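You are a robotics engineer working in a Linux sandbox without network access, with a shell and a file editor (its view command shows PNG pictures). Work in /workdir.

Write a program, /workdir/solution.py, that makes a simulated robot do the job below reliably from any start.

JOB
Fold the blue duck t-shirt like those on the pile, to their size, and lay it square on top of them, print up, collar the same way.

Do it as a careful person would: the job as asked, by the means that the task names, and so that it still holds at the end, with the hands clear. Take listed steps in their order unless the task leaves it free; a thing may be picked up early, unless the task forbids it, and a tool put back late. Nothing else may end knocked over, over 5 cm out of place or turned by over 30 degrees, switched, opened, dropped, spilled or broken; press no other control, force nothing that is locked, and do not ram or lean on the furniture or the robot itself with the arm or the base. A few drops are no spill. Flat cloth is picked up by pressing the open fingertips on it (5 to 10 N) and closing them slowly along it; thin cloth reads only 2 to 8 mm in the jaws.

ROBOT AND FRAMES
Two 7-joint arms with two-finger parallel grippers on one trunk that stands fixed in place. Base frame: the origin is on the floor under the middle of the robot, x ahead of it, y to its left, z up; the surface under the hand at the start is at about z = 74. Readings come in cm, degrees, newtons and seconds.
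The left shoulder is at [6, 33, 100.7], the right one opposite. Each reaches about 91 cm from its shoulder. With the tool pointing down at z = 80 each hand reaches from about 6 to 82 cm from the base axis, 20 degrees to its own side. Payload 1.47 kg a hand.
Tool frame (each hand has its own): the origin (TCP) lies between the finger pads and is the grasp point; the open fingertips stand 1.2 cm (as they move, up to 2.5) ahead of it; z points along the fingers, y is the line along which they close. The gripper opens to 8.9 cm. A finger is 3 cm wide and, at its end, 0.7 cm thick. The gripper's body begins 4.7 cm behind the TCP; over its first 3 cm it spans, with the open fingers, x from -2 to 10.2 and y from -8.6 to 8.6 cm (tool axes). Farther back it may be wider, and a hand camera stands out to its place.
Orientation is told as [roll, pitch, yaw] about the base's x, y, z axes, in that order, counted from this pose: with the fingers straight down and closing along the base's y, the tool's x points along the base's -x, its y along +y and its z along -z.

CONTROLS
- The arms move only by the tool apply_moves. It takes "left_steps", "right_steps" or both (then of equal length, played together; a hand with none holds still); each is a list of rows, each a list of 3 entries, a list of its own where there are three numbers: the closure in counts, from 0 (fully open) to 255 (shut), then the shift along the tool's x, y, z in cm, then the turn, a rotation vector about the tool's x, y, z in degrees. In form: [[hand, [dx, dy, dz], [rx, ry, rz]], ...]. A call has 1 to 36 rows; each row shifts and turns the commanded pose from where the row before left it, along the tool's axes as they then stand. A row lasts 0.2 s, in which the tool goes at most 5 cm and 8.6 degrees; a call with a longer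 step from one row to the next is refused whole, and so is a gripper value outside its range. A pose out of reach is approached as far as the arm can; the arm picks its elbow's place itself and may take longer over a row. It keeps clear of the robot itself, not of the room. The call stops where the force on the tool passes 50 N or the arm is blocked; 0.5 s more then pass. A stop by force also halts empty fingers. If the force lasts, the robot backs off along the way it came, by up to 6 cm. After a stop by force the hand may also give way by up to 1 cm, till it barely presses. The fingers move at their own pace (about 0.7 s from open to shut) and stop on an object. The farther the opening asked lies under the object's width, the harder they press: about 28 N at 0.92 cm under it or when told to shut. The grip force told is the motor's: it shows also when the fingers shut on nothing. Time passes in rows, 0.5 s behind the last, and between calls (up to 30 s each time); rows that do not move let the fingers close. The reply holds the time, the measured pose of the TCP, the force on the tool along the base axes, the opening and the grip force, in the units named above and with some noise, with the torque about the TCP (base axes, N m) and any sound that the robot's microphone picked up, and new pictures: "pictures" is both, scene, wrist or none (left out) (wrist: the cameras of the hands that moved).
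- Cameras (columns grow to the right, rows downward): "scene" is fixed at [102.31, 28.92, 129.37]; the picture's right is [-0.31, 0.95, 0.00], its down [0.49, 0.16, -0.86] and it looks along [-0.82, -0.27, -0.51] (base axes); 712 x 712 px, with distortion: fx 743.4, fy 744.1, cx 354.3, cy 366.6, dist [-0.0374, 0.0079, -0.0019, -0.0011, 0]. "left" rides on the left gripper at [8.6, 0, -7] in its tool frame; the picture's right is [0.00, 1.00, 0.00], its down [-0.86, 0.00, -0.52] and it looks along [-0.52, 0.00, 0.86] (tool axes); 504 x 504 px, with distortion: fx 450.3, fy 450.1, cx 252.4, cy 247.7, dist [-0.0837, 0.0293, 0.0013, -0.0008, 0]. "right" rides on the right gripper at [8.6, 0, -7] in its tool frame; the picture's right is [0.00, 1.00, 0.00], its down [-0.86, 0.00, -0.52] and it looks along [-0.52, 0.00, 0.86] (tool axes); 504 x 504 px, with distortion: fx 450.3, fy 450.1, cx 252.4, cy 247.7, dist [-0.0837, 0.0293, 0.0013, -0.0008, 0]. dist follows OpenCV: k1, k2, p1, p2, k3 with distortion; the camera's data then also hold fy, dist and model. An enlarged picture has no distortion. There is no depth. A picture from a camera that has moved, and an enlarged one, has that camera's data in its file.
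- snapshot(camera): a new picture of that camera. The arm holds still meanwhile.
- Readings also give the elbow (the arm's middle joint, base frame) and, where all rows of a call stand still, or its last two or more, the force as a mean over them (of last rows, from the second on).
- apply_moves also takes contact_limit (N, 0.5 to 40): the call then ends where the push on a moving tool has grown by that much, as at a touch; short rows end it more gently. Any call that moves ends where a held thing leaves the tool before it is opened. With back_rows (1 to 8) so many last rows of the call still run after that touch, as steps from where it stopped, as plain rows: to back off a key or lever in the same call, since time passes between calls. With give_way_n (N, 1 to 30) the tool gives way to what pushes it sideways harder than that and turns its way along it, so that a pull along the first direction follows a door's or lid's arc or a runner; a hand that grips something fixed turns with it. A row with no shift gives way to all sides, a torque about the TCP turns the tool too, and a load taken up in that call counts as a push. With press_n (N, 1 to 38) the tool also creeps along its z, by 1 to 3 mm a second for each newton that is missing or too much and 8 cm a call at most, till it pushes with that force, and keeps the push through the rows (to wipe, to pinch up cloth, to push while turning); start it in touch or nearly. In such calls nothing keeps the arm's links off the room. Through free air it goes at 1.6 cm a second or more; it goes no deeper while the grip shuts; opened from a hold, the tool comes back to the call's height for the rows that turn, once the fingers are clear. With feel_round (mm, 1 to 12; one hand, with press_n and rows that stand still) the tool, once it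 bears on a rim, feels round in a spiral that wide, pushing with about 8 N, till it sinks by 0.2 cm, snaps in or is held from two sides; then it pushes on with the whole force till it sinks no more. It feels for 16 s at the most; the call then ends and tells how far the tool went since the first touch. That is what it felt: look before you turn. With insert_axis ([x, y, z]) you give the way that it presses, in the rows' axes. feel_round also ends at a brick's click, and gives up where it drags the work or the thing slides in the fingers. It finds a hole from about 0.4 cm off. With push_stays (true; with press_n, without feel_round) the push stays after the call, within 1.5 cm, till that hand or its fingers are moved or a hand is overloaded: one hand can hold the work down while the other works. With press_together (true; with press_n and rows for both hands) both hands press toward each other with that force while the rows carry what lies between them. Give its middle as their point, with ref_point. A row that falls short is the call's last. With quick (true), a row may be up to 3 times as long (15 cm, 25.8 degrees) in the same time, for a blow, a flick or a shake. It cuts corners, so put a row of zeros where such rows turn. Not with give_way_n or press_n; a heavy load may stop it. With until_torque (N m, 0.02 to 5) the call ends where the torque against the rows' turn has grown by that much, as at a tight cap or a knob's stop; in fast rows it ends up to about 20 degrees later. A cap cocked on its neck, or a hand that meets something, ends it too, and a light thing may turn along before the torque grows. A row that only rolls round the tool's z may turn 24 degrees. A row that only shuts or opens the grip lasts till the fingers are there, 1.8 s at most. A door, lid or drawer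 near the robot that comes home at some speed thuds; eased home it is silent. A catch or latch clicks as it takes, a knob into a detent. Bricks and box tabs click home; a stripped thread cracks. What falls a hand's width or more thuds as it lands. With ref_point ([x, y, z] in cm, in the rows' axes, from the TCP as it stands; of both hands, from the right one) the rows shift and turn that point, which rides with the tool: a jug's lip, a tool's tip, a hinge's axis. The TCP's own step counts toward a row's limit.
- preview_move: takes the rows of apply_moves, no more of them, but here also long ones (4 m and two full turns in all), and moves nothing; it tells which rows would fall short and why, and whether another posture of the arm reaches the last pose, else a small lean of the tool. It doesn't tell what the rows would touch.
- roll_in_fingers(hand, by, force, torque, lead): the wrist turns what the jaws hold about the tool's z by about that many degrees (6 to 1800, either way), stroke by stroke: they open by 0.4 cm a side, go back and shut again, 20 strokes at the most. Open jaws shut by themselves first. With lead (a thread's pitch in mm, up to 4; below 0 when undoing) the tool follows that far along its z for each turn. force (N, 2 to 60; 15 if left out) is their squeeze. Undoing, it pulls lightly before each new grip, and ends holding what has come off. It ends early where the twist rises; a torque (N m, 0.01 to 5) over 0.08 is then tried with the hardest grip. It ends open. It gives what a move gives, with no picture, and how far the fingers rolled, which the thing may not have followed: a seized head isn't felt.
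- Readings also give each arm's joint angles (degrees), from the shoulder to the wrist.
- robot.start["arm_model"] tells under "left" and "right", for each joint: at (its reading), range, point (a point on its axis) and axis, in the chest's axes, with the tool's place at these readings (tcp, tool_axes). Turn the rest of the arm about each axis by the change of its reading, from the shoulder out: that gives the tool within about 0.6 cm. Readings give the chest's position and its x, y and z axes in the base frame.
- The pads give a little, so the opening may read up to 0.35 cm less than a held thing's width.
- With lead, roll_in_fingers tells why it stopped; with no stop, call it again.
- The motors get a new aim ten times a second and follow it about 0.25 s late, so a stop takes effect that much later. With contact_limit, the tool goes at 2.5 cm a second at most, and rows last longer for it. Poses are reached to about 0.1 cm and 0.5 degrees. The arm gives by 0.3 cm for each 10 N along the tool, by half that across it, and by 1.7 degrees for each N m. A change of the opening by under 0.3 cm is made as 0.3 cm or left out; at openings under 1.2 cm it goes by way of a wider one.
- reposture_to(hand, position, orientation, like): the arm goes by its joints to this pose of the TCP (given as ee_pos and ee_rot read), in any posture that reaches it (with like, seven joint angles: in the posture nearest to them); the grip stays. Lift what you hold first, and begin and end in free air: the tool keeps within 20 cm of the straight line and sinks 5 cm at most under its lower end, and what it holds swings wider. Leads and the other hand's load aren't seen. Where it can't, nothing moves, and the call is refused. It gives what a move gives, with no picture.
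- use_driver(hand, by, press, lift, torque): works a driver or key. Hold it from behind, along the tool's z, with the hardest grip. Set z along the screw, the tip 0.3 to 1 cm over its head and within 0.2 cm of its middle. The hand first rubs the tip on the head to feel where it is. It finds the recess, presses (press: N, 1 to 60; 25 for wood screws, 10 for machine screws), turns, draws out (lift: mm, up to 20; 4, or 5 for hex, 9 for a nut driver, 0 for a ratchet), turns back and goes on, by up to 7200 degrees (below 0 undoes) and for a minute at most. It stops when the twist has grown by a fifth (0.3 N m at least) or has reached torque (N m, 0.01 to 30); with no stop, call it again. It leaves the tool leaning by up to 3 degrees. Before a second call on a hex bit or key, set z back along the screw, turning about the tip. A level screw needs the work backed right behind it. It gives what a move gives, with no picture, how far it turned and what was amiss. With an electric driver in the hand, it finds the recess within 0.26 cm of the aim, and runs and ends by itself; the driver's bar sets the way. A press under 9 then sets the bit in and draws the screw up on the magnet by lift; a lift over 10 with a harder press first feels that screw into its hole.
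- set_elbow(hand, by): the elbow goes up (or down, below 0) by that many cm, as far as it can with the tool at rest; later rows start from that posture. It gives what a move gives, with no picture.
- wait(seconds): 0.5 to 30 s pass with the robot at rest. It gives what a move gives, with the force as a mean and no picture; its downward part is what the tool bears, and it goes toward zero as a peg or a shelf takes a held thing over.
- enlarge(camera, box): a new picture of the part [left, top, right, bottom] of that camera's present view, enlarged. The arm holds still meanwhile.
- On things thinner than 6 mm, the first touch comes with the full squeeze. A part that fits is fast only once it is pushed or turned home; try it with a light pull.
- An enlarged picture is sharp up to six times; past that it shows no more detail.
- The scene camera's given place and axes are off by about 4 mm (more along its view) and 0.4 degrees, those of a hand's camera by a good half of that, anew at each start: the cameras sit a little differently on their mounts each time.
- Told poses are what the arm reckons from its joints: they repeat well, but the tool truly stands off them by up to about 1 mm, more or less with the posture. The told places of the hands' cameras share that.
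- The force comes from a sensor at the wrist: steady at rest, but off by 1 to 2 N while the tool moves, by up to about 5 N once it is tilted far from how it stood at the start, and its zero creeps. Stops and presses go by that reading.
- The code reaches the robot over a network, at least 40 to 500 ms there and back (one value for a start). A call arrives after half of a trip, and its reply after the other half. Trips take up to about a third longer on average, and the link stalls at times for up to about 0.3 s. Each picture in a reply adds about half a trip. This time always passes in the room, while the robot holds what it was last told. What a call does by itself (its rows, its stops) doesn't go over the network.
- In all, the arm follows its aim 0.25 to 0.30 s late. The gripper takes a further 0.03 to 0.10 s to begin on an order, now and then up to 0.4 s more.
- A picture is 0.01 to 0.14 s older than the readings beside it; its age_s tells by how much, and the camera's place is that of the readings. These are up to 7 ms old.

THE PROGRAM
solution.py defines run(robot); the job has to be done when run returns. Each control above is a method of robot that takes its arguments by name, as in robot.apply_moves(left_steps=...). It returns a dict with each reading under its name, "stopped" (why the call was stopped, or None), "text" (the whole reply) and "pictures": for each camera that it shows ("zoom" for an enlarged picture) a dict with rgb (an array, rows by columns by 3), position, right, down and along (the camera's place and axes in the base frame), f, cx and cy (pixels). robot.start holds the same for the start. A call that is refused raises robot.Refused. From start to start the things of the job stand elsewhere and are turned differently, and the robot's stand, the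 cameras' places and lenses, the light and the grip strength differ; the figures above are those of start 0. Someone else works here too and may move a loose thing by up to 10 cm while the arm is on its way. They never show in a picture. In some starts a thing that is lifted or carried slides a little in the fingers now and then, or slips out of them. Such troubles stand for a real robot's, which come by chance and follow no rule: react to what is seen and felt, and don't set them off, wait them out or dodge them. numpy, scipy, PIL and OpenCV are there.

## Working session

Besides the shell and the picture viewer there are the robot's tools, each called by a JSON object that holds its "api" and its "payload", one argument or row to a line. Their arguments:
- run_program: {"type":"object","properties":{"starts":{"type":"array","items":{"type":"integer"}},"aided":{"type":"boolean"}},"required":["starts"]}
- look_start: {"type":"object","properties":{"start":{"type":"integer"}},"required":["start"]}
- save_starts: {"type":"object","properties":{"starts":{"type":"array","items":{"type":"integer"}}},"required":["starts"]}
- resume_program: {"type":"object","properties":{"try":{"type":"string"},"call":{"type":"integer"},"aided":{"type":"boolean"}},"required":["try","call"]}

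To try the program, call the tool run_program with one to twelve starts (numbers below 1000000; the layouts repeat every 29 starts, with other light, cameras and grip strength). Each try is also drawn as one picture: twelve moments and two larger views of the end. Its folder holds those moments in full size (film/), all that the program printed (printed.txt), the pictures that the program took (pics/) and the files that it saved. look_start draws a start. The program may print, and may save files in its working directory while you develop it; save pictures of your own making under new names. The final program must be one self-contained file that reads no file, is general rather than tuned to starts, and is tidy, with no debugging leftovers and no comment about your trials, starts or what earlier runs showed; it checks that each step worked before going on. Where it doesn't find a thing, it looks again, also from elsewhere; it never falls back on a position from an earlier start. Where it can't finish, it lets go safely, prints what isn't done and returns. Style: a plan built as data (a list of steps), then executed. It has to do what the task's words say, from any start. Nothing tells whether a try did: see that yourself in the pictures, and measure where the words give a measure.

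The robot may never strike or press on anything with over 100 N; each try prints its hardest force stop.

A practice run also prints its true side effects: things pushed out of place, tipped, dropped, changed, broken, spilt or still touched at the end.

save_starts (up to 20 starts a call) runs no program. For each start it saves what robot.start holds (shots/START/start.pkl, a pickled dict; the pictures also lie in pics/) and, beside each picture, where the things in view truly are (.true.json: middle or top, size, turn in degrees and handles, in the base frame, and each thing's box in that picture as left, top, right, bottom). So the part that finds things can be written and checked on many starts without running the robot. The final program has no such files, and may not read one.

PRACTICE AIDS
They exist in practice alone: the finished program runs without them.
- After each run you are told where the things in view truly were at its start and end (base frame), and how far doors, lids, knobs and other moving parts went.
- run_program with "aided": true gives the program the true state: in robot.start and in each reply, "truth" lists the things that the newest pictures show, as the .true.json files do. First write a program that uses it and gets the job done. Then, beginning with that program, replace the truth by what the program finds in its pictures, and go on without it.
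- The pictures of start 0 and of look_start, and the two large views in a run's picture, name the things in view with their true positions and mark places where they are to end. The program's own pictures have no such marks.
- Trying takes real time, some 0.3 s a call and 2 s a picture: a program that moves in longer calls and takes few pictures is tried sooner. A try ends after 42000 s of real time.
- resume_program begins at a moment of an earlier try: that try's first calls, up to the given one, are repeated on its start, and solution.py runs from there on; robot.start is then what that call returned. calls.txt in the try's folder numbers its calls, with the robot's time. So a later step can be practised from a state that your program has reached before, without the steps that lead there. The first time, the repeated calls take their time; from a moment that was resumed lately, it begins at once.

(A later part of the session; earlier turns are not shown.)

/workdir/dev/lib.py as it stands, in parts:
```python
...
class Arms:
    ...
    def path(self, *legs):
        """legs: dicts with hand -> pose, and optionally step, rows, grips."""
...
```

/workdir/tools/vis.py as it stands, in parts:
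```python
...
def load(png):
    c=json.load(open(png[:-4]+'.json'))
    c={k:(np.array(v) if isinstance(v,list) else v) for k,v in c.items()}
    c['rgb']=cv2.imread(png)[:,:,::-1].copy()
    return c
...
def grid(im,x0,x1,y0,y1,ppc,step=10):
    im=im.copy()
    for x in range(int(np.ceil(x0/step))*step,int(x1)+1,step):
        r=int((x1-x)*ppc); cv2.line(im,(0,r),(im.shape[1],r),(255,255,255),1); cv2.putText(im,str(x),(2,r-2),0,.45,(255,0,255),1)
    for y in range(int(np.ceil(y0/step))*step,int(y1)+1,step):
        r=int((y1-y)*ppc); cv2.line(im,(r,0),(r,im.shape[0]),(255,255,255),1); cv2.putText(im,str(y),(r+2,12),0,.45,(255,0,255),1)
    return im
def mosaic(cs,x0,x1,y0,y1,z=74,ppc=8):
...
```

```bash
cd /workdir; cat dev/e5.py; echo -------; cat dev/e6.py; echo ------; cat dev/e7.py; cat tmp/per.py; cat tmp/t2.py; cat tools/vis.py tools/sheet.py
```

```text
def run(robot):
    a = Arms(robot)
    N, A = np.array([34.5, -2.3]), unit([41.8, 2.6]); U = np.array([-A[1], A[0]]); az = heading(A)
    W = lambda s, u: N + A * s + U * u
    def coords(pic): P = outline(pic, TABLE + 0.8) - N; return P @ A, P @ U
    yaw = {h: az + 180 * SIDE[h] for h in SIDE}
    side = {h: U * SIDE[h] for h in SIDE}
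    def let_go(end, o=4.5):
        return [{**{h: raised(q, 0.15) for h, q in end.items()}, 'grips': {h: counts(o) for h in end}}, {h: raised(q, 0.3) for h, q in end.items()},
                {h: raised(back(q, 4), 1.5) for h, q in end.items()}, {h: raised(back(q, 4), 6) for h, q in end.items()}]
    def arc(ends, n, height):
        return [{h: tips_at(h, [*(p0 + (p1 - p0) * (1 - np.cos(np.pi * t)) / 2), TABLE + z0 + (z1 - z0) * t + height * np.sin(np.pi * t)], y, l0 + (l1 - l0) * t)
                 for h, (p0, p1, z0, z1, y, l0, l1) in ends.items()} for t in np.linspace(0, 1, n + 1)[1:]]
    square_up(a, 'right', pose('right', [46, -26, 98], yaw['right']))
    square_up(a, 'left', pose('left', [46, 24, 98], yaw['left']))
    O = np.zeros(2)
    edge_pinch(a, {'left': (np.array([47.5, 20.0]), U, yaw['left'], O), 'right': (np.array([47.0, -20.6]), -U, yaw['right'], O)}, tag='sleeves')
    st = {h: tips_at(h, [*W(11.5, 21.8 * SIDE[h]), TABLE + 2.5], yaw[h], -side[h] * (22 if h == 'right' else 0)) for h in SIDE}
    legs = [{**st, 'rows': 3}]
    for h in SIDE:
        s = SIDE[h]
        f = arc({h: (W(11.5, 21.8 * s), W(11.5, -3.5 * s), 2.5, 1.6, yaw[h], st[h][4:], side[h] * 14)}, 9, 8)
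        away = pose(h, [*W(14, 31 * s), 96], yaw[h])
        a.go(*legs, *f, *let_go(f[-1]), {h: away}, tag='sleeve ' + h)
        legs = []
    r = look(a, W(21, 0), half=12)
    spots = {}
    for h in SIDE:
        s, u = coords(r['pictures'][h]); end = np.percentile(s, 97)
        e = (u * SIDE[h])[np.abs(s - end + 2.2) < 0.7].max()
        log('hem', h, end, e)
        spots[h] = (W(end - 2.2, e * SIDE[h]), side[h], yaw[h], A * 8)
    edge_pinch(a, spots, tag='hem')
    for h in SIDE:
        f = arc({h: (spots[h][0] - side[h] * 2.6, W(39.8, 5.0 * SIDE[h]), 0.3, 1.6, yaw[h], A * 8, A * 12 + side[h] * (-5 if h == 'left' else 10))}, 6, 3.5)
        a.go(*f, tag='hem fold', pictures='wrist')
        a.go(*let_go(f[-1], 3.5), {h: tips_at(h, [*W(28, 22 * SIDE[h]), 94], yaw[h]), 'step': 8}, tag='hem go')
    r = look(a, W(21, 0), half=12)
    robot.enlarge(camera='left', box=[90, 40, 410, 360])
    s, u = coords(r['pictures']['left'])
    log('widths', [(k, u[np.abs(s - k) < 1].min().round(1), u[np.abs(s - k) < 1].max().round(1)) for k in range(4, 42, 6)])
    if np.ptp(u[s > 34]) > 26: return
    yw = {'left': az + 270, 'right': az - 270}
    top = {h: s[np.abs(u - 6.6 * SIDE[h]) < 0.5].min() for h in SIDE}
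    edge_pinch(a, {h: (W(top[h], 6.6 * SIDE[h]), -A, yw[h], -side[h] * 16) for h in SIDE}, bite=4.5, tag='collar')
    f = arc({h: (W(top[h] + 3.7, 6.6 * SIDE[h]), W(38, 6.6 * SIDE[h]), 0.5, 2.6, yw[h], -side[h] * 16, -side[h] * 16) for h in SIDE}, 12, 12)
    a.go(*f, *let_go(f[-1], 5), tag='half')
    r = look(a, W(30, 0), half=12)
    robot.enlarge(camera='left', box=[130, 110, 370, 350])
    s, u = coords(r['pictures']['right'])
    e = s[np.abs(u) < 2].min(); mid = (np.percentile(u, 3) + np.percentile(u, 97)) / 2
    log('packet', e, s.max(), u.min(), u.max())
    h, y, th = 'right', az - 270, 30
    def scoop(s, o, z=0.05):
        q = on_table(h, O, y, A * th, o, TABLE + z); R = axes_of(q)
        q[:2] = W(s, mid) - R[:2, 2] * tip_length(o) + A * (o / 2) * np.cos(np.radians(th))
        return q
    square_up(a, h, pose(h, [*W(e + 2, mid - 12), 98], y))
    a.go({h: raised(scoop(e - 2, 6), 8), 'step': 12, 'grips': {h: counts(6)}, 'left': view_pose('left', np.array([*W(e + 2, 27), 100]), [*W(e + 6, 0), 76])}, tag='to scoop')
    a.go({h: raised(scoop(e - 1.5, 6), 1)}, {h: scoop(e - 1, 6), 'rows': 2}, {h: scoop(e + 0.3, 6), 'rows': 2, 'left': a.aim['left']}, tag='scoop', pictures='wrist')
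    a.go(*[{h: scoop(e + 0.3 + 3 * t, 6 * (1 - t)), 'grips': {h: counts(6 * (1 - t))}} for t in (0.25, 0.5, 0.75, 1)], {'left': a.aim['left']}, tag='shut', pictures='wrist')
    up = tips_at(h, [*W(e + 6, mid), 100], y, A * 35)
    a.go({h: up, 'step': 3.5, 'left': view_pose('left', np.array([*W(e + 6, 36), 104]), [*W(e + 10, 0), 91])}, {'rows': 1}, tag='lift', pictures='both')
    xf, py, pz = 64.2, -83.4, 79.0
    X = np.array([1.0, 0])
    P = lambda x, z, t: tips_at(h, [x, py, z], -270, X * t)
    a.go({h: tips_at(h, [58, -45, 106], -270, X * 30)}, {h: P(xf - 4, 103, 35)}, {h: P(xf - 4, pz + 17, 35)}, {h: P(xf - 9, pz + 9, 38), 'step': 3}, {h: P(xf - 17.5, pz + 0.8, 40), 'step': 2.5}, tag='lay', pictures='wrist')
    q = a.aim[h]
    a.go({h: raised(q, 0.9), 'grips': {h: counts(2.6)}, 'rows': 2}, {h: raised(q, 0.9) - [6, 0, 0, 0, 0, 0], 'step': 2}, {h: raised(q, 12) - [6, 0, 0, 0, 0, 0]},
         {h: view_pose(h, np.array([50, -78, 108]), [54, py, 80]), 'grips': {h: 0}}, tag='off', pictures='wrist')
    a.go({h: view_pose(h, np.array([47, -62, 98]), [54, py, 79])}, tag='side', pictures='wrist')
-------
def run(robot):
    a = Arms(robot)
    O = np.zeros(2)
    P = {'left': np.array([37.6, 6.7]), 'right': np.array([74.1, 9.2])}
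    psi0 = heading(P['left'] - P['right']) % 360
    span = np.linalg.norm(P['left'] - P['right']) + 0.5
    off = {'left': 0, 'right': -180}
    square_up(a, 'right', pose('right', [58, -8, 98], psi0 - 200))
    square_up(a, 'left', pose('left', [44, 20, 98], psi0))
    ridge_pinch(a, {'left': (P['left'], psi0, O), 'right': (P['right'], psi0 - 180, -towards(psi0) * 30)})
    def pair(c, psi, s, z, lean=O, apart=0):
        return {h: tips_at(h, [*(c + towards(psi) * SIDE[h] * s / 2), TABLE + z], psi + off[h], lean - towards(psi) * SIDE[h] * apart) for h in SIDE}
    c0 = (P['left'] + P['right']) / 2
    psi = 35; d = towards(psi - 90)
    C = np.array([56.3, 1.5])
    turn = C + d * (6.75 - 21.3)
    legs = [{h: raised(a.aim[h], 14) for h in SIDE}, pair(c0 - [0, 4], psi0 - 25, span, 30)]
    legs += [{**pair(turn + d * 20, p, span, 35), 'step': 8} for p in (125, 95, 65, psi)]
    a.go(*legs, {'rows': 1}, tag='hang', pictures='both')
    end = pair(turn + d * 21.3, psi, span, 1.3, -d * 20)
    a.go(pair(turn, psi, span, 15), pair(turn + d * 7, psi, span, 15), pair(turn + d * 19, psi, span, 4, -d * 16), {**end, 'rows': 2}, *sweep(end, d), tag='fold')
    r = look(a, C, half=12)
    robot.enlarge(camera='left', box=[80, 60, 420, 400])
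    Q = outline(r['pictures']['left'], TABLE + 1)
    V = towards(psi); U = towards(psi + 90)
    s, u = (Q - C) @ V, (Q - C) @ U
    log('strip', s.min(), s.max(), [(k, u[np.abs(s - k) < 1].min().round(1), u[np.abs(s - k) < 1].max().round(1)) for k in range(-16, 18, 4)])
    m = s.max() - 21.8
    lo, hi = u[np.abs(s - m) < 2].min(), u[np.abs(s - m) < 2].max()
    if hi - lo > 24: return
    c = C + V * m + U * (lo + hi) / 2; span = hi - lo - 4.4
    off = {'left': 180, 'right': -360}
    ridge_pinch(a, {h: (c + U * SIDE[h] * span / 2, psi + 90 + off[h], -U * SIDE[h] * 16) for h in SIDE}, o=6, z=0.15, tag='middle')
    p2 = 30; V = towards(p2)
    E = np.array([57.0, -2.0])
    end = pair(E, p2 + 90, span, 1.6, V * 15, 16)
    a.go(pair(c, psi + 90, span, 10, O, 16), pair(E + V * 19, p2 + 90, span, 21, O, 16), pair(E + V * 3, p2 + 90, span, 4, V * 12, 16), {**end, 'rows': 2}, *sweep(end, -V), tag='half')
    r = look(a, E + V * 8, half=12)
    robot.enlarge(camera='left', box=[130, 110, 370, 350])
    Q = outline(r['pictures']['right'], TABLE + 1.2); U = towards(p2 + 90)
    s, u = (Q - E) @ V, (Q - E) @ U
    mid = (np.percentile(u, 3) + np.percentile(u, 97)) / 2; e = s[np.abs(u - mid) < 2].min()
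    log('packet', e, s.max(), u.min(), u.max())
    h, y, th = 'right', p2 - 270, 18
    def scoop(s, o, z=0.05):
        q = on_table(h, O, y, V * th, o, TABLE + z); R = axes_of(q)
        q[:2] = E + V * s + U * mid - R[:2, 2] * tip_length(o) + V * (o / 2) * np.cos(np.radians(th))
        return q
    a.go({h: raised(scoop(e - 1.5, 5.5), 8), 'step': 12, 'grips': {h: counts(5.5)}, 'left': pose('left', [45, 35, 110])}, tag='to scoop')
    a.go({h: raised(scoop(e - 1.2, 5.5), 1)}, {h: scoop(e - 0.7, 5.5), 'rows': 2}, *[{h: scoop(e - 0.7 + 3.5 * t, 5.5 * (1 - t)), 'grips': {h: counts(5.5 * (1 - t))}} for t in (0.25, 0.5, 0.75, 1)], tag='shut', pictures='wrist')
    xf, py, pz = 64.4, -83.5, 78.3
    X = np.array([1.0, 0])
    P = lambda x, z, t: tips_at(h, [x, py, z], -270, X * t)
    a.go({h: tips_at(h, [*(E + V * 8), 101], y, V * 25)}, {h: tips_at(h, [58, -45, 105], -270, X * 25)}, {h: P(xf - 4, 102, 30)}, {h: P(xf - 4, pz + 18, 30)}, {h: P(xf - 9, pz + 10, 34), 'step': 3}, {h: P(xf - 18.5, pz + 1.0, 38), 'step': 2.5}, tag='lay')
    a.go(*sweep({h: a.aim[h]}, -X), {h: view_pose(h, np.array([48, -78, 112]), [54, py, 80]), 'grips': {h: 0}, 'step': 8}, tag='off', pictures='wrist')
------
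def run(robot):
    a = Arms(robot)
    h = 'right'
    def corner_of(pic, psi):
        Q = outline(pic, TABLE + 1.2)
        best = min(((np.ptp(Q @ towards(p)) * np.ptp(Q @ towards(p + 90)), p) for p in np.arange(psi - 20, psi + 20, 1.0)))
        p = best[1]; V, U = towards(p), towards(p + 90)
        log('packet', p, np.ptp(Q @ V), np.ptp(Q @ U), cv2.contourArea(Q.astype('f')) / best[0])
        return Q[np.argmin(Q @ towards(p + 42))], p
    def lean(D, th, side): return towards(D) * th + towards(D - 90) * side
    def scoop(K, D, s, o, th=22, side=10):
        q = on_table(h, np.zeros(2), D - 270, lean(D, th, side), o, TABLE + 0.05); R = axes_of(q)
        q[:2] = K + towards(D) * s - R[:2, 2] * tip_length(o) + towards(D) * (o / 2) * np.cos(np.radians(th))
        return q
    def at(K, D, s, z, th=10, side=10):
        return tips_at(h, [*(K + towards(D) * s), z], D - 270, lean(D, th, side))
    def pick(K, D):
        square_up(a, h, raised(scoop(K, D, -1.5, 6), 20))
        a.go({h: raised(scoop(K, D, -1.5, 6), 8), 'step': 12, 'grips': {h: counts(6)}, 'left': view_pose('left', np.array([48, 34, 100.]), [62, -3, 86])}, tag='to scoop')
        a.go({h: raised(scoop(K, D, -1.2, 6), 1)}, {h: scoop(K, D, -0.8, 6), 'rows': 2}, *[{h: scoop(K, D, -0.8 + 4.2 * t, 6 * (1 - t)), 'grips': {h: counts(6 * (1 - t))}} for t in (0.25, 0.5, 0.75, 1)], {'left': a.aim['left']}, tag='shut', pictures='both')
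        a.go({h: at(K, D, 8, 84, 18), 'step': 3.5}, {h: at(K, D, 22, 104, 0), 'step': 4}, {'left': a.aim['left']}, tag='hang', pictures='both')
    def lay(K, D, z, pre=()):
        end = at(K, D, 3.4, z + 1.2, 35)
        a.go(*pre, {h: at(K, D, 28, z + 26, 0)}, {h: at(K, D, 24, z + 22, 5), 'step': 3}, {h: at(K, D, 7, z + 4, 28), 'step': 3.5}, {h: end, 'rows': 2}, *sweep({h: end}, -towards(D)), tag='lay')
    square_up(a, 'left', pose('left', [48, 30, 108], 180, lean=np.array([10, -10.])))
    K, psi = np.array([59.6, -12.1]), 26
    pick(K, psi + 42)
    K = np.array([60.0, -20.0]); psi = 35
    lay(K, psi + 42, 74)
    r = look(a, K + towards(psi + 42) * 14, half=12)
    robot.enlarge(camera='right', box=[130, 110, 370, 350])
    K, psi = corner_of(r['pictures']['right'], psi)
    pick(K, psi + 42)
    K = np.array([43.1, -93.3])
    lay(K, 42, 78.3, [{h: at(np.array([58., -40]), 50, 0, 112, 0)}, {h: at(K, 42, 28, 110, 0)}])
    a.go({h: view_pose(h, np.array([48, -78, 112]), [54, -83.5, 80]), 'grips': {h: 0}, 'step': 8}, tag='off', pictures='wrist')
    robot.enlarge(camera='right', box=[100, 100, 400, 400])
"""Fold the blue duck t-shirt and lay it square on the pile.

The tray is slid aside to make room. The shirt is passed from corner to corner until its neck
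shows, laid flat by the shoulders, folded at the sides and in half, and carried to the pile.
Then the tray goes back. Lengths are in cm, angles in degrees, places in the base frame.
"""
import re
from collections import namedtuple
from itertools import product

import cv2
import numpy as np
from scipy import ndimage
from scipy.spatial.transform import Rotation
import time  # dev
T0 = time.time()  # dev
def log(*a):  # dev
    with open('log.txt', 'a') as f: print(*[np.round(x, 1).tolist() if isinstance(x, (np.ndarray, float)) else x for x in a], file=f)  # dev

HANDS = ('left', 'right')
OTHER = {'left': 'right', 'right': 'left'}
SIDE = {'left': 1, 'right': -1}
SHOULDER = {'left': np.array([6.0, 33.0, 100.7]), 'right': np.array([6.0, -33.0, 100.7])}
DOWN = np.diag([-1.0, 1.0, -1.0])   # the tool's axes with the fingers straight down
OPEN = 8.9                          # widest opening
TIP = 2.45                          # from the TCP to the shut fingertips
UPRIGHT = np.zeros(2)
PPC = 8                             # pixels per cm in views from above

TRAY_SIZE = np.array([25.0, 32.0])
TRAY_HEIGHT = 6.5
BODY_WIDTH, BODY_LENGTH, NECK_WIDTH = 31.5, 42.5, 10.5
TOLERANCE = 2.5


class Setback(Exception):
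    """A step did not have the result that it should have."""


# ---------------------------------------------------------------- plane geometry

def norm(v):
    return np.linalg.norm(v, axis=-1)


def unit(v):
    return np.asarray(v, float) / max(norm(v), 1e-9)


def heading(v):
    return np.degrees(np.arctan2(v[..., 1], v[..., 0]))


def towards(angle):
    return np.stack([np.cos(np.radians(angle)), np.sin(np.radians(angle))], -1)


def frame(angle):
    """Rows: the direction of that heading and the one to its left."""
    return towards(np.array([angle, angle + 90.0]))


def wrap(angle, period=360.0):
    return (angle + period / 2) % period - period / 2


def excess(value, limit):
    return np.maximum(value - limit, 0.0)


# ---------------------------------------------------------------- tool poses
# A pose is [x, y, z, yaw, lean x, lean y]. The fingers close across the yaw's heading; the lean
# points the way the fingertips do, and its length is their angle from straight down.

def axes_of(pose):
    pose = np.asarray(pose, float)
    zero = np.zeros(pose.shape[:-1])
    lean = Rotation.from_rotvec(np.stack([pose[..., 5], -pose[..., 4], zero], -1), degrees=True)
    yaw = Rotation.from_rotvec(np.stack([zero, zero, pose[..., 3]], -1), degrees=True)
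    return (lean * yaw).as_matrix() @ DOWN


def fingers(lean):
    """Direction of the fingers at a lean."""
    lean = np.radians(lean)
    angle = norm(lean)[..., None]
    return np.concatenate([lean * np.sinc(angle / np.pi), -np.cos(angle)], -1)


def outward(hand, point):
    return unit(np.asarray(point[:2]) - SHOULDER[hand][:2])


def radius(hand, point):
    return norm(np.asarray(point[:2]) - SHOULDER[hand][:2])


def easy_yaws(hand, point, yaw):
    """The two equivalent yaws that lie within the wrist's range, the more central one first."""
    middle = heading(outward(hand, point)) + 175 * SIDE[hand]
    turn = wrap(yaw - middle, 180)
    return middle + turn, middle + turn - np.copysign(180, turn)


def lean_to_reach(hand, tips, lean, way, most):
    """Adds to a lean, along a direction, until the wrist is within the arm's reach."""
    leans = lean + np.arange(0, most + 1, 2.0)[:, None] * way
< truncated lines 273-536 >
... the wood's colour in that picture."""
    r, g, b = np.moveaxis(cv2.GaussianBlur(picture['rgb'], (0, 0), 0.7) + 1.0, -1, 0)
    warm = (r > g) & (b < 0.75 * r) & (b < 0.88 * g) & (r > 50)
    red_share, blue_share = ((np.median((r / g)[warm]), np.median((b / g)[warm]))
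                             if warm.mean() > 0.02 else (1.3, 0.62))
    yellow = (b / g < 0.78 * blue_share) & (r / g < 0.96 * red_share) & (r > 0.95 * g) & (g > 60)
    return {'wood': (b / r < 0.5 * (blue_share / red_share + 0.88)) & (r > g) & (r > 30),
            'blue': (b - r > 0.22 * b + 4) & (b > 0.9 * g),
            'yellow': ndimage.binary_opening(yellow, iterations=2),
            'green': (g > 1.08 * r) & (g > 1.2 * b) & (g > 30)}


class TopView:
    """The colour masks of a hand camera's picture, laid out on a level square about a middle."""

    def __init__(self, picture, middle, half, z):
        self.corner = np.asarray(middle, float) - half
        steps = np.arange(2 * half * PPC) / PPC
        x, y = np.meshgrid(*(self.corner[:, None] + steps), indexing='ij')
        u, v = np.float32(project(picture, np.stack([x, y, np.full_like(x, z)], -1)))
        rows, columns = picture['rgb'].shape[:2]
        own_fingers = (v > 0.6 * rows) & (abs(u - columns / 2) > 0.29 * columns)
        self.seen = (u > 1) & (u < columns - 2) & (v > 1) & (v < rows - 2) & ~own_fingers
        self.masks = {name: cv2.remap(np.float32(mask), u, v, cv2.INTER_LINEAR) * self.seen
                      for name, mask in colours(picture).items()}

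    def places(self, mask):
        return self.corner + np.argwhere(mask) / PPC

    def sample(self, image, places):
        index = np.round((places - self.corner) * PPC).astype(int)
        index = np.clip(index, 0, len(image) - 1)
        return image[index[..., 0], index[..., 1]]


def largest(mask):
    labels, count = ndimage.label(mask)
    return labels == 1 + np.argmax(np.bincount(labels.ravel())[1:]) if count else mask


# The outline runs anticlockwise in steps of STRIDE; duck holds the places where the print shows.
Cloth = namedtuple('Cloth', 'outline middle area duck whole')
STRIDE = 0.25


def find_cloth(pictures, middle, z, colour='blue', half=44):
    """The garment of that colour as one or two pictures show it from above, or None."""
    views = [TopView(picture, middle, half, z) for picture in pictures]
    layers = [np.stack([np.maximum(view.masks[colour], view.masks['yellow']),
                        view.masks['yellow'], view.masks[colour], view.seen]) for view in views]
    if len(layers) == 2:
        a, b = (layer[:, ::2, ::2] for layer in layers)

        def misfit(shift):
            cloth, seen = np.roll(b[[0, 3]], shift, (1, 2))
            return (abs(a[0] - cloth) * a[3] * seen).sum() + norm(shift)
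        shift = np.array(min(product(range(-4, 5), repeat=2), key=misfit))
        layers = [np.roll(layers[0], -shift, (1, 2)), np.roll(layers[1], shift, (1, 2))]
    cloth, duck, plain, seen = np.sum(layers, 0)
    mask = cv2.GaussianBlur(cloth / np.maximum(seen, 1), (0, 0), 1.0) > 0.5
    labels, count = ndimage.label(mask)
    weights = ndimage.sum(plain / np.maximum(seen, 1), labels, range(1, count + 1))
    if count == 0 or weights.max() < 25 * PPC ** 2:
        return None
    mask = ndimage.binary_fill_holes(labels == 1 + np.argmax(weights))
    contours = cv2.findContours(np.uint8(mask), cv2.RETR_EXTERNAL, cv2.CHAIN_APPROX_NONE)[0]
    points = views[0].corner + max(contours, key=len)[:, 0, ::-1] / PPC
    if cv2.contourArea(np.float32(points), True) < 0:
        points = points[::-1]
    points = ndimage.gaussian_filter1d(points, 1.2, axis=0, mode='wrap')
    along = np.r_[0, np.cumsum(norm(np.diff(points, axis=0)))]
    marks = np.arange(0, along[-1], STRIDE)
    outline = np.stack([np.interp(marks, along, axis) for axis in points.T], 1)
    hidden = ndimage.binary_dilation(seen == 0, iterations=3, border_value=1)
    return Cloth(outline, views[0].places(mask).mean(0), mask.sum() / PPC ** 2,
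                 views[0].places(mask & (duck > 0.5 * seen)), not (mask & hidden).any())


def find_edges(pictures, inside, z):
    """The table's front edge (x) and left edge (y), going out from a place on it."""
    views = [TopView(picture, inside, 50, z) for picture in pictures]
    wood = sum(view.masks['wood'] for view in views) / np.maximum(sum(v.seen for v in views), 1)
    top = largest(ndimage.binary_opening(wood > 0.5, iterations=4))
    rows, columns = (np.flatnonzero(top.sum(axis) > 12 * PPC) for axis in (1, 0))
    if len(rows) == 0 or len(columns) == 0:
        raise Setback('the table is not in view')
    return views[0].corner + np.array([rows[0], columns[-1]]) / PPC


def find_tray(pictures, near, rim):
    """The tray's middle and the heading of its right wall's normal, from the rim's outer edge."""
    views = [TopView(picture, near, 42, rim) for picture in pictures]
    normals = np.repeat(towards(np.arange(4) * 90.0), 12, 0)
    run = np.tile(np.linspace(-0.85, 0.85, 12), 4)[:, None]
    edge = (normals + run * normals[:, ::-1]) * TRAY_SIZE / 2
    best = np.r_[near, -90.0]
    for reach, spacing, swing, tick, band in ((14, 1.0, 90, 4, 1.0), (1.2, 0.2, 4, 0.5, 0.4)):
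        offsets = np.arange(-reach, reach + 0.01, spacing)
        middles = best[:2] + np.array(list(product(offsets, offsets)))
        woods = [cv2.GaussianBlur(view.masks['wood'], (0, 0), band * PPC / 2) for view in views]
        fits = []
        for angle in best[2] + np.arange(-swing, swing, tick):
            points, out = middles[:, None] + edge @ frame(angle), normals @ frame(angle)
            score = 0.0
            for view, wood, picture in zip(views, woods, pictures):
                # A wall that faces the camera hides the wood beside its rim.
                clear = ((points - picture['position'][:2]) * out).sum(-1) > -1
                clear &= view.sample(view.seen, points - out * band)
                step = view.sample(wood, points + out * band) - view.sample(wood, points - out * band)
                score = score + (step * clear).mean(1)
            fits.append((score.max(), *middles[score.argmax()], angle))
        score, *best = max(fits)
        best = np.array(best)
    log('tray', best, 'score', round(float(score), 2))  # dev
    if score < 0.2:
        raise Setback('the tray is not in view')
    return np.r_[best[:2], wrap(best[2] + 90, 180) - 90]


# ---------------------------------------------------------------- reading an outline

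# heading points from the body to the collar; ends are the outline's indices of the two corners.
Neck = namedtuple('Neck', 'misfit middle heading ends')
Box = namedtuple('Box', 'middle heading length width')


def find_neck(cloth, shoulders=True):
    """The best notch between two sharp corners, with a sloping shoulder on either side."""
    points = cloth.outline
    count = len(points)
    turn = wrap(heading(np.roll(points, -4, 0) - points) - heading(points - np.roll(points, 4, 0)))
    corners = np.flatnonzero((turn > 25) & (turn == ndimage.maximum_filter1d(turn, 7, mode='wrap')))
    best = Neck(np.inf, None, None, None)
    for i, j in product(corners, corners):
        run, chord = (j - i) % count, norm(points[j] - points[i])
        if run * STRIDE > 17 or not 7 < chord < 13:
            continue
        middle, angle = (points[i] + points[j]) / 2, heading(points[j] - points[i]) - 90
        up, across = frame(angle) @ (points[(i + np.arange(-32, run + 33)) % count] - middle).T
        shape = np.clip(1 - (2 * across[32:-32] / chord) ** 2, 0, 1) ** 0.8
        depth = -(up[32:-32] @ shape) / (shape @ shape)
        misfit = ((np.std(up[32:-32] + depth * shape) / 0.3) ** 2 + ((chord - NECK_WIDTH) / 1.5) ** 2
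                  + (excess(1.2, depth) / 0.3) ** 2 + (excess(depth, 2.4) / 0.8) ** 2
                  + (excess(60, turn[[i, j]]) ** 2).sum() / 25 ** 2)
        for part, way in ((slice(24, None, -1), -1), (slice(-25, None), 1)) if shoulders else ():
            line = np.stack([across[part] * way, -up[part]], 1)
            slope = heading(line[-1] - line[0])
            misfit += min((excess(abs(slope - 27), 10) / 12) ** 2
                          + (np.std(line @ towards(slope + 90)) / 0.35) ** 2
                          + (excess(abs(line[0, 1] - 1.3), 0.6) / 0.5) ** 2, 5)
        if misfit < best.misfit:
            best = Neck(misfit, middle, angle, (i, j))
    return best


def cut(points, at):
    """Lowest and highest second coordinate of an outline where its first one has a value."""
    near = points[abs(points[:, 0] - at) < 0.4, 1]
    return (near.min(), near.max()) if len(near) else (0.0, 0.0)


def find_box(cloth, about):
    """The rectangle along an outline's sides, with its heading near a given one."""
    steps = np.roll(cloth.outline, -6, 0) - np.roll(cloth.outline, 6, 0)
    angle = about
    for window in (25, 12, 8):
        off = wrap(heading(steps) - angle, 90)
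        angle += np.mean(off[abs(off) < window]) if (abs(off) < window).any() else 0
    points = cloth.outline @ frame(angle).T
    low, high = np.percentile(points, [1, 99], axis=0)
    return Box((low + high) / 2 @ frame(angle), angle, *(high - low))


def find_hem(cloth, neck):
    """The middle of the hem, if the shirt lies flat with both sleeves out; else None."""
    angle = neck.heading
    for _ in range(3):
        points = (cloth.outline - neck.middle) @ frame(angle).T
        sides = np.array([cut(points, -down) for down in (27, 30, 33, 36)])
        angle -= np.degrees(np.arctan2(sides.mean(), 31.5))
    middle, widths = sides.mean(), sides[:, 1] - sides[:, 0]
    lengths = -np.array([cut(points[:, ::-1], middle + u)[0] for u in (-11, -6, 0, 6, 11)])
    sleeves = points[(points[:, 0] > -23) & (points[:, 0] < -5), 1]
    log('flat', float(angle), 'skew', float(wrap(angle - neck.heading)), 'widths', widths, 'lengths', lengths, 'sleeves', np.array([sleeves.min(), sleeves.max()]) if len(sleeves) else None, 'duck', len(cloth.duck) // PPC ** 2)  # dev
    if (widths.min() < BODY_WIDTH - 3 or widths.max() > BODY_WIDTH + 3 or len(sleeves) == 0
            or abs(lengths - BODY_LENGTH).max() > 3.5 or abs(wrap(angle - neck.heading)) > 15
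            or min(-sleeves.min(), sleeves.max()) < BODY_WIDTH / 2 + 1):
        return None
    return neck.middle + np.array([-np.median(lengths), middle]) @ frame(angle)


def find_tip(cloth, way):
    """The outline's farthest point in a direction, and the direction from there into the cloth."""
    points = cloth.outline
    tip = points[np.argmax(points @ way)]
    return tip, unit(unit(points[norm(points - tip) < 5].mean(0) - tip) - 0.3 * way)


import sys,glob,json,time; sys.path[:0]=['/workdir/tools','/workdir/tmp']
import vis,numpy as np,cv2,per
from per import *
per.log=lambda *a: print('   ',*[np.round(x,1) if isinstance(x,(np.ndarray,float)) else x for x in a])
np.set_printoptions(precision=1,suppress=True)
for p,z in (('008_start1/pics/024',74.4),('009_start1/pics/036',74.4),('009_start1/pics/053',74.4),('014_start1/pics/045',74.8),('016_start1/pics/046',74.8),('014_start1/pics/052',75.2),('016_start1/pics/059',75.2),('015_start1/pics/063',75.2),('013_start1/pics/062',75.2)):
    pics=[vis.load(f'/workdir/runs/{p}_{h}.png') for h in ('left','right')]
    c=find_cloth(pics,[56,0],z); n=find_neck(c); m=find_neck(c,False)
    print(p,'area',round(c.area),c.whole,'neck',round(n.misfit,1),n.middle,n.heading and round(n.heading),'| notch',round(m.misfit,1),m.heading and round(m.heading),'duck',len(c.duck)//64)
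    if n.misfit<99:
        print('    hem',find_hem(c,n)); b=find_box(c,n.heading); print('    box',b.middle,round(b.heading),round(b.length,1),round(b.width,1),'fill',round(c.area/b.length/b.width,2))
for p in ('013_start1/pics/071','014_start1/pics/060','015_start1/pics/073','016_start1/pics/069'):
    c=find_cloth([vis.load(f'/workdir/runs/{p}_right.png')],[54,-83],79.3); b=find_box(c,1); m=find_neck(c,False)
    print(p,'box',b.middle,round(b.heading),round(b.length,1),round(b.width,1),'fill',round(c.area/b.length/b.width,2),'notch',round(m.misfit,1),m.middle)
import numpy as np, cv2, json
def load(png):
    c=json.load(open(png[:-4]+'.json'))
    c={k:(np.array(v) if isinstance(v,list) else v) for k,v in c.items()}
    c['rgb']=cv2.imread(png)[:,:,::-1].copy()
    return c
def project(c,P):
    P=np.asarray(P,float)
    d=P-c['position']
    z=d@c['along']; zz=np.maximum(z,1e-3)
    x=d@c['right']/zz; y=d@c['down']/zz
    r2=x*x+y*y
    k=c.get('dist')
    if k is not None:
        k1,k2,p1,p2,k3=k
        g=1+k1*r2+k2*r2*r2+k3*r2**3
        x,y=x*g+2*p1*x*y+p2*(r2+2*x*x), y*g+p1*(r2+2*y*y)+2*p2*x*y
    u=c['f']*x+c['cx']; v=c.get('fy',c['f'])*y+c['cy']
    bad=(z<1)|(r2>1.2)
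    return np.stack([np.where(bad,-1e4,u),np.where(bad,-1e4,v)],-1)
def ortho(c,x0,x1,y0,y1,z=74,ppc=8):
    # picture as robot sees: up = +x, right = -y
    xs=x1-(np.arange(int((x1-x0)*ppc))+.5)/ppc; ys=y1-(np.arange(int((y1-y0)*ppc))+.5)/ppc
    X,Y=np.meshgrid(xs,ys,indexing='ij')
    uv=project(c,np.stack([X,Y,np.full_like(X,z)],-1)).astype(np.float32)
    im=cv2.remap(c['rgb'],uv[...,0],uv[...,1],cv2.INTER_LINEAR)
    h,w=c['rgb'].shape[:2]
    ok=(uv[...,0]>0)&(uv[...,0]<w-1)&(uv[...,1]>0)&(uv[...,1]<h-1)
    if w==504: ok&=~((uv[...,1]>310)&((uv[...,0]<100)|(uv[...,0]>400)))
    return im,ok,uv
def grid(im,x0,x1,y0,y1,ppc,step=10):
    im=im.copy()
    for x in range(int(np.ceil(x0/step))*step,int(x1)+1,step):
        r=int((x1-x)*ppc); cv2.line(im,(0,r),(im.shape[1],r),(255,255,255),1); cv2.putText(im,str(x),(2,r-2),0,.45,(255,0,255),1)
    for y in range(int(np.ceil(y0/step))*step,int(y1)+1,step):
        r=int((y1-y)*ppc); cv2.line(im,(r,0),(r,im.shape[0]),(255,255,255),1); cv2.putText(im,str(y),(r+2,12),0,.45,(255,0,255),1)
    return im
def mosaic(cs,x0,x1,y0,y1,z=74,ppc=8):
    best=None
    for c in cs:
        im,ok,uv=ortho(c,x0,x1,y0,y1,z,ppc)
        s=np.where(ok,np.linalg.norm(uv-[c['cx'],c['cy']],axis=-1),1e9)
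        if best is None: best=s; out=im*ok[...,None]
        else:
            m=s<best; out[m]=im[m]; best=np.minimum(best,s)
    return out.astype(np.uint8)
import sys, cv2, numpy as np
def sheet(paths, out, cols, w, labels=None):
    ims=[]
    for i,p in enumerate(paths):
        im=cv2.imread(p) if isinstance(p,str) else p
        s=w/max(im.shape[:2])
        im=cv2.resize(im,None,fx=s,fy=s,interpolation=cv2.INTER_AREA)
        t=np.zeros((w,w,3),np.uint8); t[:im.shape[0],:im.shape[1]]=im[:w,:w]
        lab=labels[i] if labels else (p.split('/')[-1] if isinstance(p,str) else str(i))
        cv2.putText(t,lab,(4,16),0,0.5,(0,0,0),3); cv2.putText(t,lab,(4,16),0,0.5,(0,255,255),1)
        ims.append(t)
    while len(ims)%cols: ims.append(np.zeros_like(ims[0]))
    cv2.imwrite(out,np.vstack([np.hstack(ims[i:i+cols]) for i in range(0,len(ims),cols)]))
if __name__=='__main__':
    sheet(sys.argv[4:],sys.argv[1],int(sys.argv[2]),int(sys.argv[3]))
```

View /workdir/start0/pics/000_scene.png

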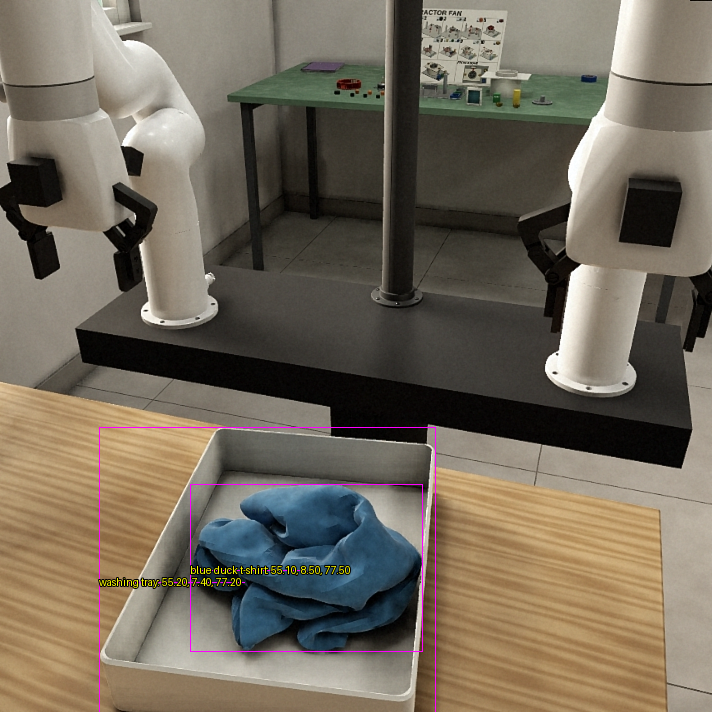

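```bash
cd /workdir; ls runs/007_start1/pics | head -50; ls runs/016_start1/pics | grep png | tail -30; cat tmp/t1.py; python3 - <<'E'
import json,glob
for s in range(29):
    try: t=json.load(open(f'/workdir/shots/{s}/pics/000_scene.true.json'))['things']
    except Exception as e: print(s,e); continue
    print(s,[(x['name'][:10],x.get('centre') or x.get('top'),x.get('yaw')) for x in t])
E
```

```text
000_left.json
000_left.png
000_right.json
000_right.png
000_scene.json
000_scene.png
001_left.json
001_left.png
001_right.json
001_right.png
003_right.json
003_right.png
004_right.json
004_right.png
009_right.json
009_right.png
013_left.json
013_left.png
013_right.json
013_right.png
013_scene.json
013_scene.png
041_left.png
041_right.png
046_left.png
046_right.png
047_zoom.png
054_right.png
055_left.png
056_left.png
056_right.png
056_scene.png
057_left.png
057_right.png
057_scene.png
059_left.png
059_right.png
061_zoom.png
064_left.png
064_right.png
066_left.png
066_right.png
066_scene.png
069_right.png
070_zoom.png
import sys,glob,json,time; sys.path[:0]=['/workdir/tools','/workdir/tmp']
import vis,numpy as np,cv2,per
from per import *
per.log=lambda *a: None
np.set_printoptions(precision=1,suppress=True)
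o=[]
for d in sorted(glob.glob('/workdir/runs/007_start*'),key=lambda d:int(d.split('start')[1])):
    s=int(d.split('start')[1]); pics=[vis.load(d+f'/pics/001_{h}.png') for h in ('left','right')]
    tr=[x for x in json.load(open(f'/workdir/shots/{s}/pics/000_scene.true.json'))['things'] if 'tray' in x['name']][0]
    t=time.time(); c=find_cloth(pics,[55,0],78); T=find_tray(pics,c.middle,80.5); E=find_edges(pics,c.middle,74)
    pp=vis.load(sorted(glob.glob(d+'/pics/00[23]_right.png'))[0]); g=find_cloth([pp],[52,-82],78.2,'green')
    b=find_box(g,0); n=find_neck(g,False)
    print(s,'tray err',T-[*tr['centre'][:2],tr['yaw']],'FL',E,'pile',b.middle,round(b.heading),round(b.length,1),round(b.width,1),'r',round(radius('right',b.middle)),'neck',round(n.misfit,1),n.heading and round(n.heading),'duck',len(g.duck)//64,g.duck.mean(0)-b.middle,g.whole,'fill',round(g.area/b.length/b.width,2),round(time.time()-t,1))
    m=colours(pp); im=pp['rgb'].copy(); im[m['wood']]//=3; im[m['yellow']]=(255,0,255); im[m['green']]=(0,255,0); o.append(cv2.resize(im,(280,280)))
    m=colours(pics[0]); im=pics[0]['rgb'].copy(); im[m['wood']]//=3; im[m['yellow']]=(255,0,255); im[m['green']]=(0,255,0); im[m['blue']]=(0,0,255); o.append(cv2.resize(im,(280,280)))
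cv2.imwrite('/workdir/tmp/a.png',np.vstack([np.hstack(o[i:i+6]) for i in range(0,24,6)])[:,:,::-1])
0 [('blue duck ', [55.1, 8.5, 77.5], None), ('washing tr', [55.2, 7.4, 77.2], -80.0)]
1 [('blue duck ', [56.1, -3.5, 77.5], None), ('washing tr', [56.3, -4.6, 77.2], -73.0)]
2 [('blue duck ', [66.5, -5.9, 77.5], None)]
3 [('blue duck ', [50.7, -21.6, 77.5], None), ('washing tr', [51.0, -22.6, 77.2], -67.0)]
4 [('blue duck ', [54.8, -9.0, 77.5], None), ('washing tr', [54.5, -10.0, 77.2], -100.0)]
5 [('blue duck ', [57.2, -12.1, 77.5], None), ('washing tr', [57.1, -13.2, 77.2], -86.0)]
6 [('blue duck ', [58.8, -15.1, 77.5], None), ('washing tr', [59.0, -16.2, 77.2], -70.0)]
7 [('blue duck ', [47.8, 7.8, 77.5], None), ('washing tr', [47.8, 6.8, 77.2], -85.0)]
8 [('blue duck ', [52.3, 2.4, 77.5], None), ('washing tr', [52.1, 1.4, 77.2], -93.0)]
9 [('blue duck ', [59.4, 4.2, 77.5], None), ('washing tr', [59.7, 3.2, 77.2], -66.0)]
10 [('blue duck ', [49.8, -13.9, 77.5], None), ('washing tr', [49.5, -14.9, 77.2], -99.0)]
11 [('blue duck ', [60.3, -0.1, 77.5], None), ('washing tr', [59.8, -1.1, 77.2], -108.0)]
12 [('blue duck ', [46.1, -2.9, 77.5], None), ('washing tr', [45.7, -3.9, 77.2], -104.0)]
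13 [('blue duck ', [61.3, -0.9, 77.5], None), ('washing tr', [61.1, -1.9, 77.2], -91.0)]
14 [('blue duck ', [55.0, 7.1, 77.5], None), ('washing tr', [55.2, 6.1, 77.2], -77.0)]
15 [('blue duck ', [61.3, -1.2, 77.5], None), ('washing tr', [61.3, -2.2, 77.2], -84.0)]
16 [('blue duck ', [42.4, -11.3, 77.5], None), ('washing tr', [42.6, -12.3, 77.2], -71.0)]
17 [('blue duck ', [48.9, 12.8, 77.5], None), ('washing tr', [49.1, 11.7, 77.2], -70.0)]
18 [('blue duck ', [57.2, 12.4, 77.5], None), ('washing tr', [57.0, 11.3, 77.2], -95.0)]
19 [('blue duck ', [55.8, -9.5, 77.5], None), ('washing tr', [55.3, -10.5, 77.2], -109.0)]
20 [('blue duck ', [44.3, 17.8, 77.5], None), ('washing tr', [44.4, 16.7, 77.2], -81.0)]
21 [('blue duck ', [52.8, 11.9, 77.5], None), ('washing tr', [52.8, 10.8, 77.2], -82.0)]
22 [('blue duck ', [41.4, -2.0, 77.5], None), ('washing tr', [41.2, -3.1, 77.2], -92.0)]
23 [('blue duck ', [57.8, -7.6, 77.5], None), ('washing tr', [57.5, -8.7, 77.2], -96.0)]
24 [('blue duck ', [48.5, -5.5, 77.5], None), ('washing tr', [48.0, -6.5, 77.2], -111.0)]
25 [('blue duck ', [47.2, -6.1, 77.5], None), ('washing tr', [46.7, -7.1, 77.2], -108.0)]
26 [('blue duck ', [45.0, 9.4, 77.5], None), ('washing tr', [45.3, 8.3, 77.2], -69.0)]
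27 [('blue duck ', [39.1, -4.1, 77.5], None), ('washing tr', [38.8, -5.1, 77.2], -97.0)]
28 [('blue duck ', [47.5, 18.7, 77.5], None), ('washing tr', [47.7, 17.6, 77.2], -72.0)]
```

```bash
cd /workdir; python3 tools/sheet.py tmp/a.png 4 400 runs/008_start1/pics/024_left.png runs/009_start1/pics/053_left.png runs/016_start1/pics/046_left.png runs/014_start1/pics/052_right.png runs/016_start1/pics/059_right.png runs/016_start1/pics/069_right.png runs/014_start1/pics/060_right.png runs/013_start1/pics/071_right.png
```

```text
(no output)
```

View /workdir/tmp/a.png

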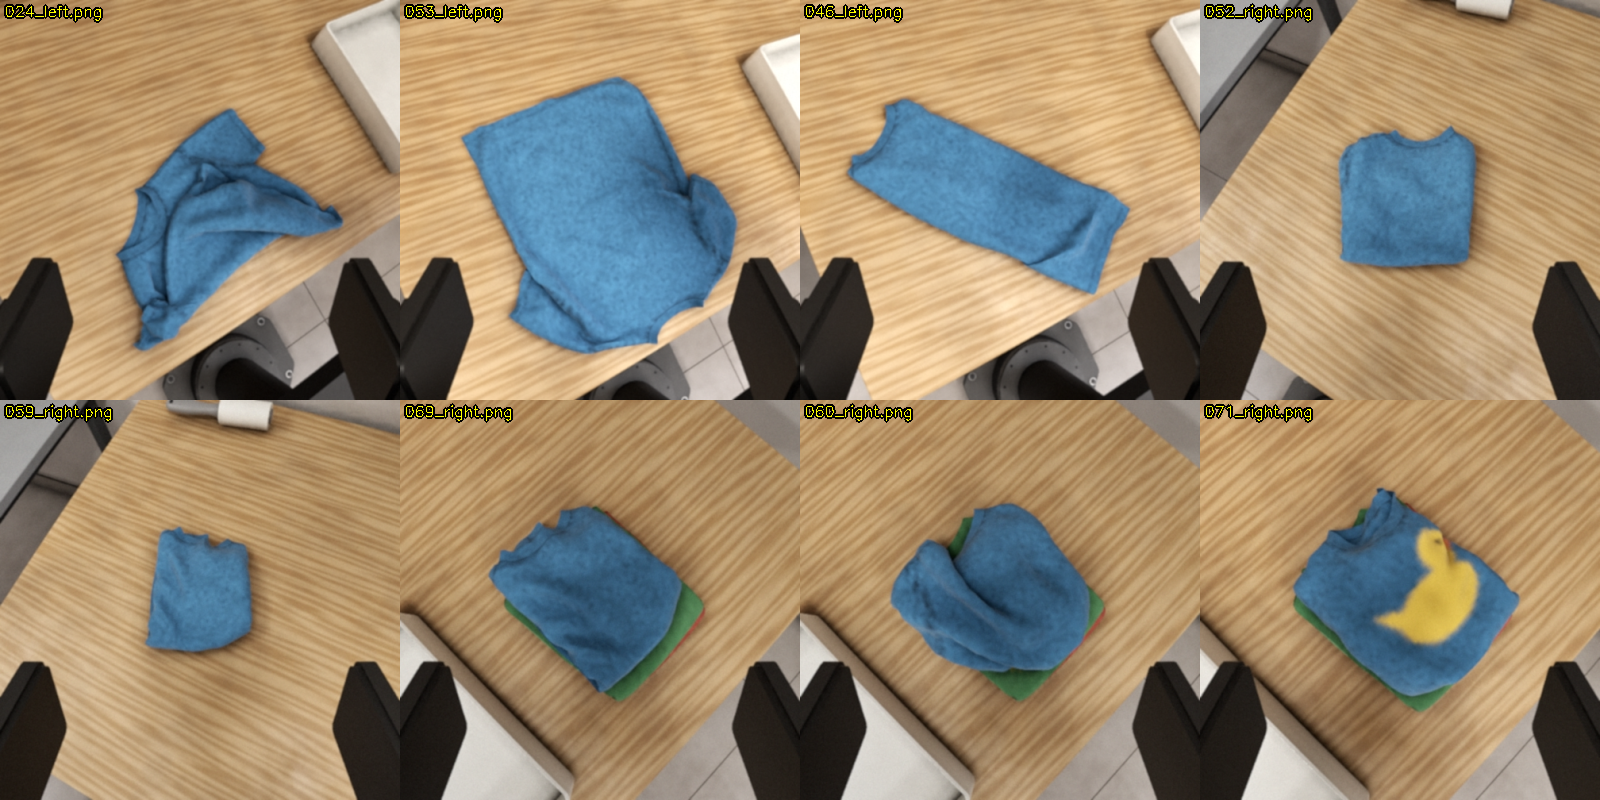

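```bash
cd /workdir; grep -h -i "out of reach" runs/*/log.txt | sort | uniq | head -5; echo; cut -c1-230 runs/008_start1/log.txt | head -40; echo; ls runs/016_start1; cat runs/016_start1/pics/069_right.true.json 2>/dev/null | head -60
```

```text
     left hand out of reach, approached as far as the arm can: row 1 (row 1: joint 1 at its end (1 is at the shoulder); short by 3.1 cm and 3.0 degrees)
     left hand out of reach, approached as far as the arm can: row 1 (row 1: joint 1 at its end (1 is at the shoulder); short by 3.6 cm and 3.0 degrees)
     left hand out of reach, approached as far as the arm can: row 1 (row 1: joint 1 at its end (1 is at the shoulder); short by 3.7 cm and 1.0 degrees)
     left hand out of reach, approached as far as the arm can: row 1 (row 1: joint 1 at its end (1 is at the shoulder); short by 4.2 cm and 2.0 degrees)
     left hand out of reach, approached as far as the arm can: row 18 (row 18: the arm is stretched; short by 0.7 cm and 0.0 degrees)

     truth [[57.6, -14.4, 74.2], [51.3, -18.3, 74.2], [53.9, -32.8, 74.1], [57.5, -9.1, 74.1]] [50.4, -29.4, 77.6] 0.23 87.4
     tray [56.2, -52.0, 77.2] -90.0 0
tip [57.7801235 -7.7017018] [-0.21580026 -0.97643753] [ 57.21904282 -10.24043937  76.59152237 257.53751896   0.
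  -0.        ]
#1 down t=38.9 real=912  L [57.5 -10.5 76.9] F[-0.2 -0.3 0.1] o=6.0 R [56.0 -29.9 86.0] F[0.6 0.1 -0.1] o=0.64
#2 pinch t=42.6 real=1093  L [57.8 -10.6 77.0] F[1.7 -0.1 7.2] o=0.6 R [56.0 -29.9 86.0] F[0.8 0.2 -0.4] o=0.64
     truth [[56.6, -15.2, 74.7], [51.8, -18.0, 74.7], [53.8, -32.8, 74.1], [58.0, -9.2, 74.8]] [50.6, -28.9, 77.7] 0.2 87.4
     tray [56.2, -52.0, 77.2] -90.0 0
#3 hang t=46.5 real=1282  L [52.3 -23.3 131.3] F[-0.2 0.3 -0.8] o=0.52 R [47.1 -55.1 115.0] F[0.5 0.0 0.0] o=8.88
     truth [[50.6, -20.1, 105.7], [61.7, -36.5, 91.1], [48.7, -34.1, 92.2], [54.0, -23.6, 129.1]] [51.2, -26.3, 112.1] 0.15 132.2
     tray [56.2, -52.0, 77.2] -90.0 0
#4 rope2 t=49.4 real=1426  L [54.8 22.1 91.6] F[-0.3 -0.4 -0.5] o=0.52 R [47.0 -28.1 120.0] F[0.5 -1.2 1.0] o=8.88
     truth [[51.5, 11.6, 74.1], [63.4, -9.6, 74.3], [46.9, -8.4, 74.6], [55.0, 23.5, 89.4]] [48.0, 12.2, 74.8] 0.35 91.7
tip [ 59.82034043 -11.46284138] [-0.16899148  0.98561751] [  59.38096258   -8.90023585   76.59152237 -260.27081318    0.
    0.        ] 34.80572641928706
#5 down t=52.3 real=1552  L [54.8 22.0 91.7] F[0.1 0.1 -0.3] o=0.52 R [59.2 -8.9 76.6] F[0.5 -0.1 1.7] o=6.0
#6 pinch t=56.4 real=1773  L [54.8 22.0 91.7] F[0.0 -0.1 0.0] o=0.52 R [59.5 -8.9 76.8] F[0.9 -0.4 6.9] o=0.48
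     truth [[51.5, 11.6, 74.1], [60.6, -10.0, 74.1], [46.9, -8.4, 74.6], [55.1, 23.5, 89.5]] [48.0, 12.2, 74.8] 0.33 91.8
#7 diag t=59.2 real=1933  L [70.1 14.8 109.5] F[-0.1 -0.2 -0.5] o=0.52 R [70.2 -20.8 109.5] F[0.2 0.3 -0.2] o=0.48
     truth [[70.0, -5.2, 86.0], [71.7, -21.8, 105.9], [66.7, -15.2, 79.4], [70.5, 16.1, 107.2]] [69.1, 8.5, 88.7] 0.19 109.6
#8 lay t=64.4 real=2104  L [47.2 12.8 121.7] F[-0.2 0.1 -0.4] o=8.88 R [47.4 -18.9 121.7] F[0.7 -1.0 0.2] o=8.88
     truth [[59.5, -5.0, 76.0], [41.7, -22.3, 74.6], [66.3, -14.6, 74.7], [39.2, 16.4, 75.3]] [56.0, 9.4, 74.2] 0.51 79.0

calls.txt
film
film.png
log.txt
pics
printed.txt
solution.py
```

```bash
cd /workdir; cat > tmp/m1.py <<'E'
import sys,glob; sys.path[:0]=['/workdir/tools']
import vis,numpy as np,cv2
o=[]
for s in (1,3,5,9,20,27):
    d=f'/workdir/runs/007_start{s}/pics/'
    cs=[vis.load(p) for p in [d+'001_left.png',d+'001_right.png',sorted(glob.glob(d+'00[23]_right.png'))[0]]]
    o.append(vis.grid(vis.mosaic(cs,10,115,-120,60,74,4),10,115,-120,60,4,20))
cv2.imwrite('/workdir/tmp/a.png',np.vstack([np.hstack(o[i:i+2]) for i in (0,2,4)])[:,:,::-1])
E
python3 tmp/m1.py; grep -h -i "pile\|lint\|tin" runs/016_start1/*.txt | head; cat runs/016_start1/printed.txt | head -20
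```

```text
(no output)
```

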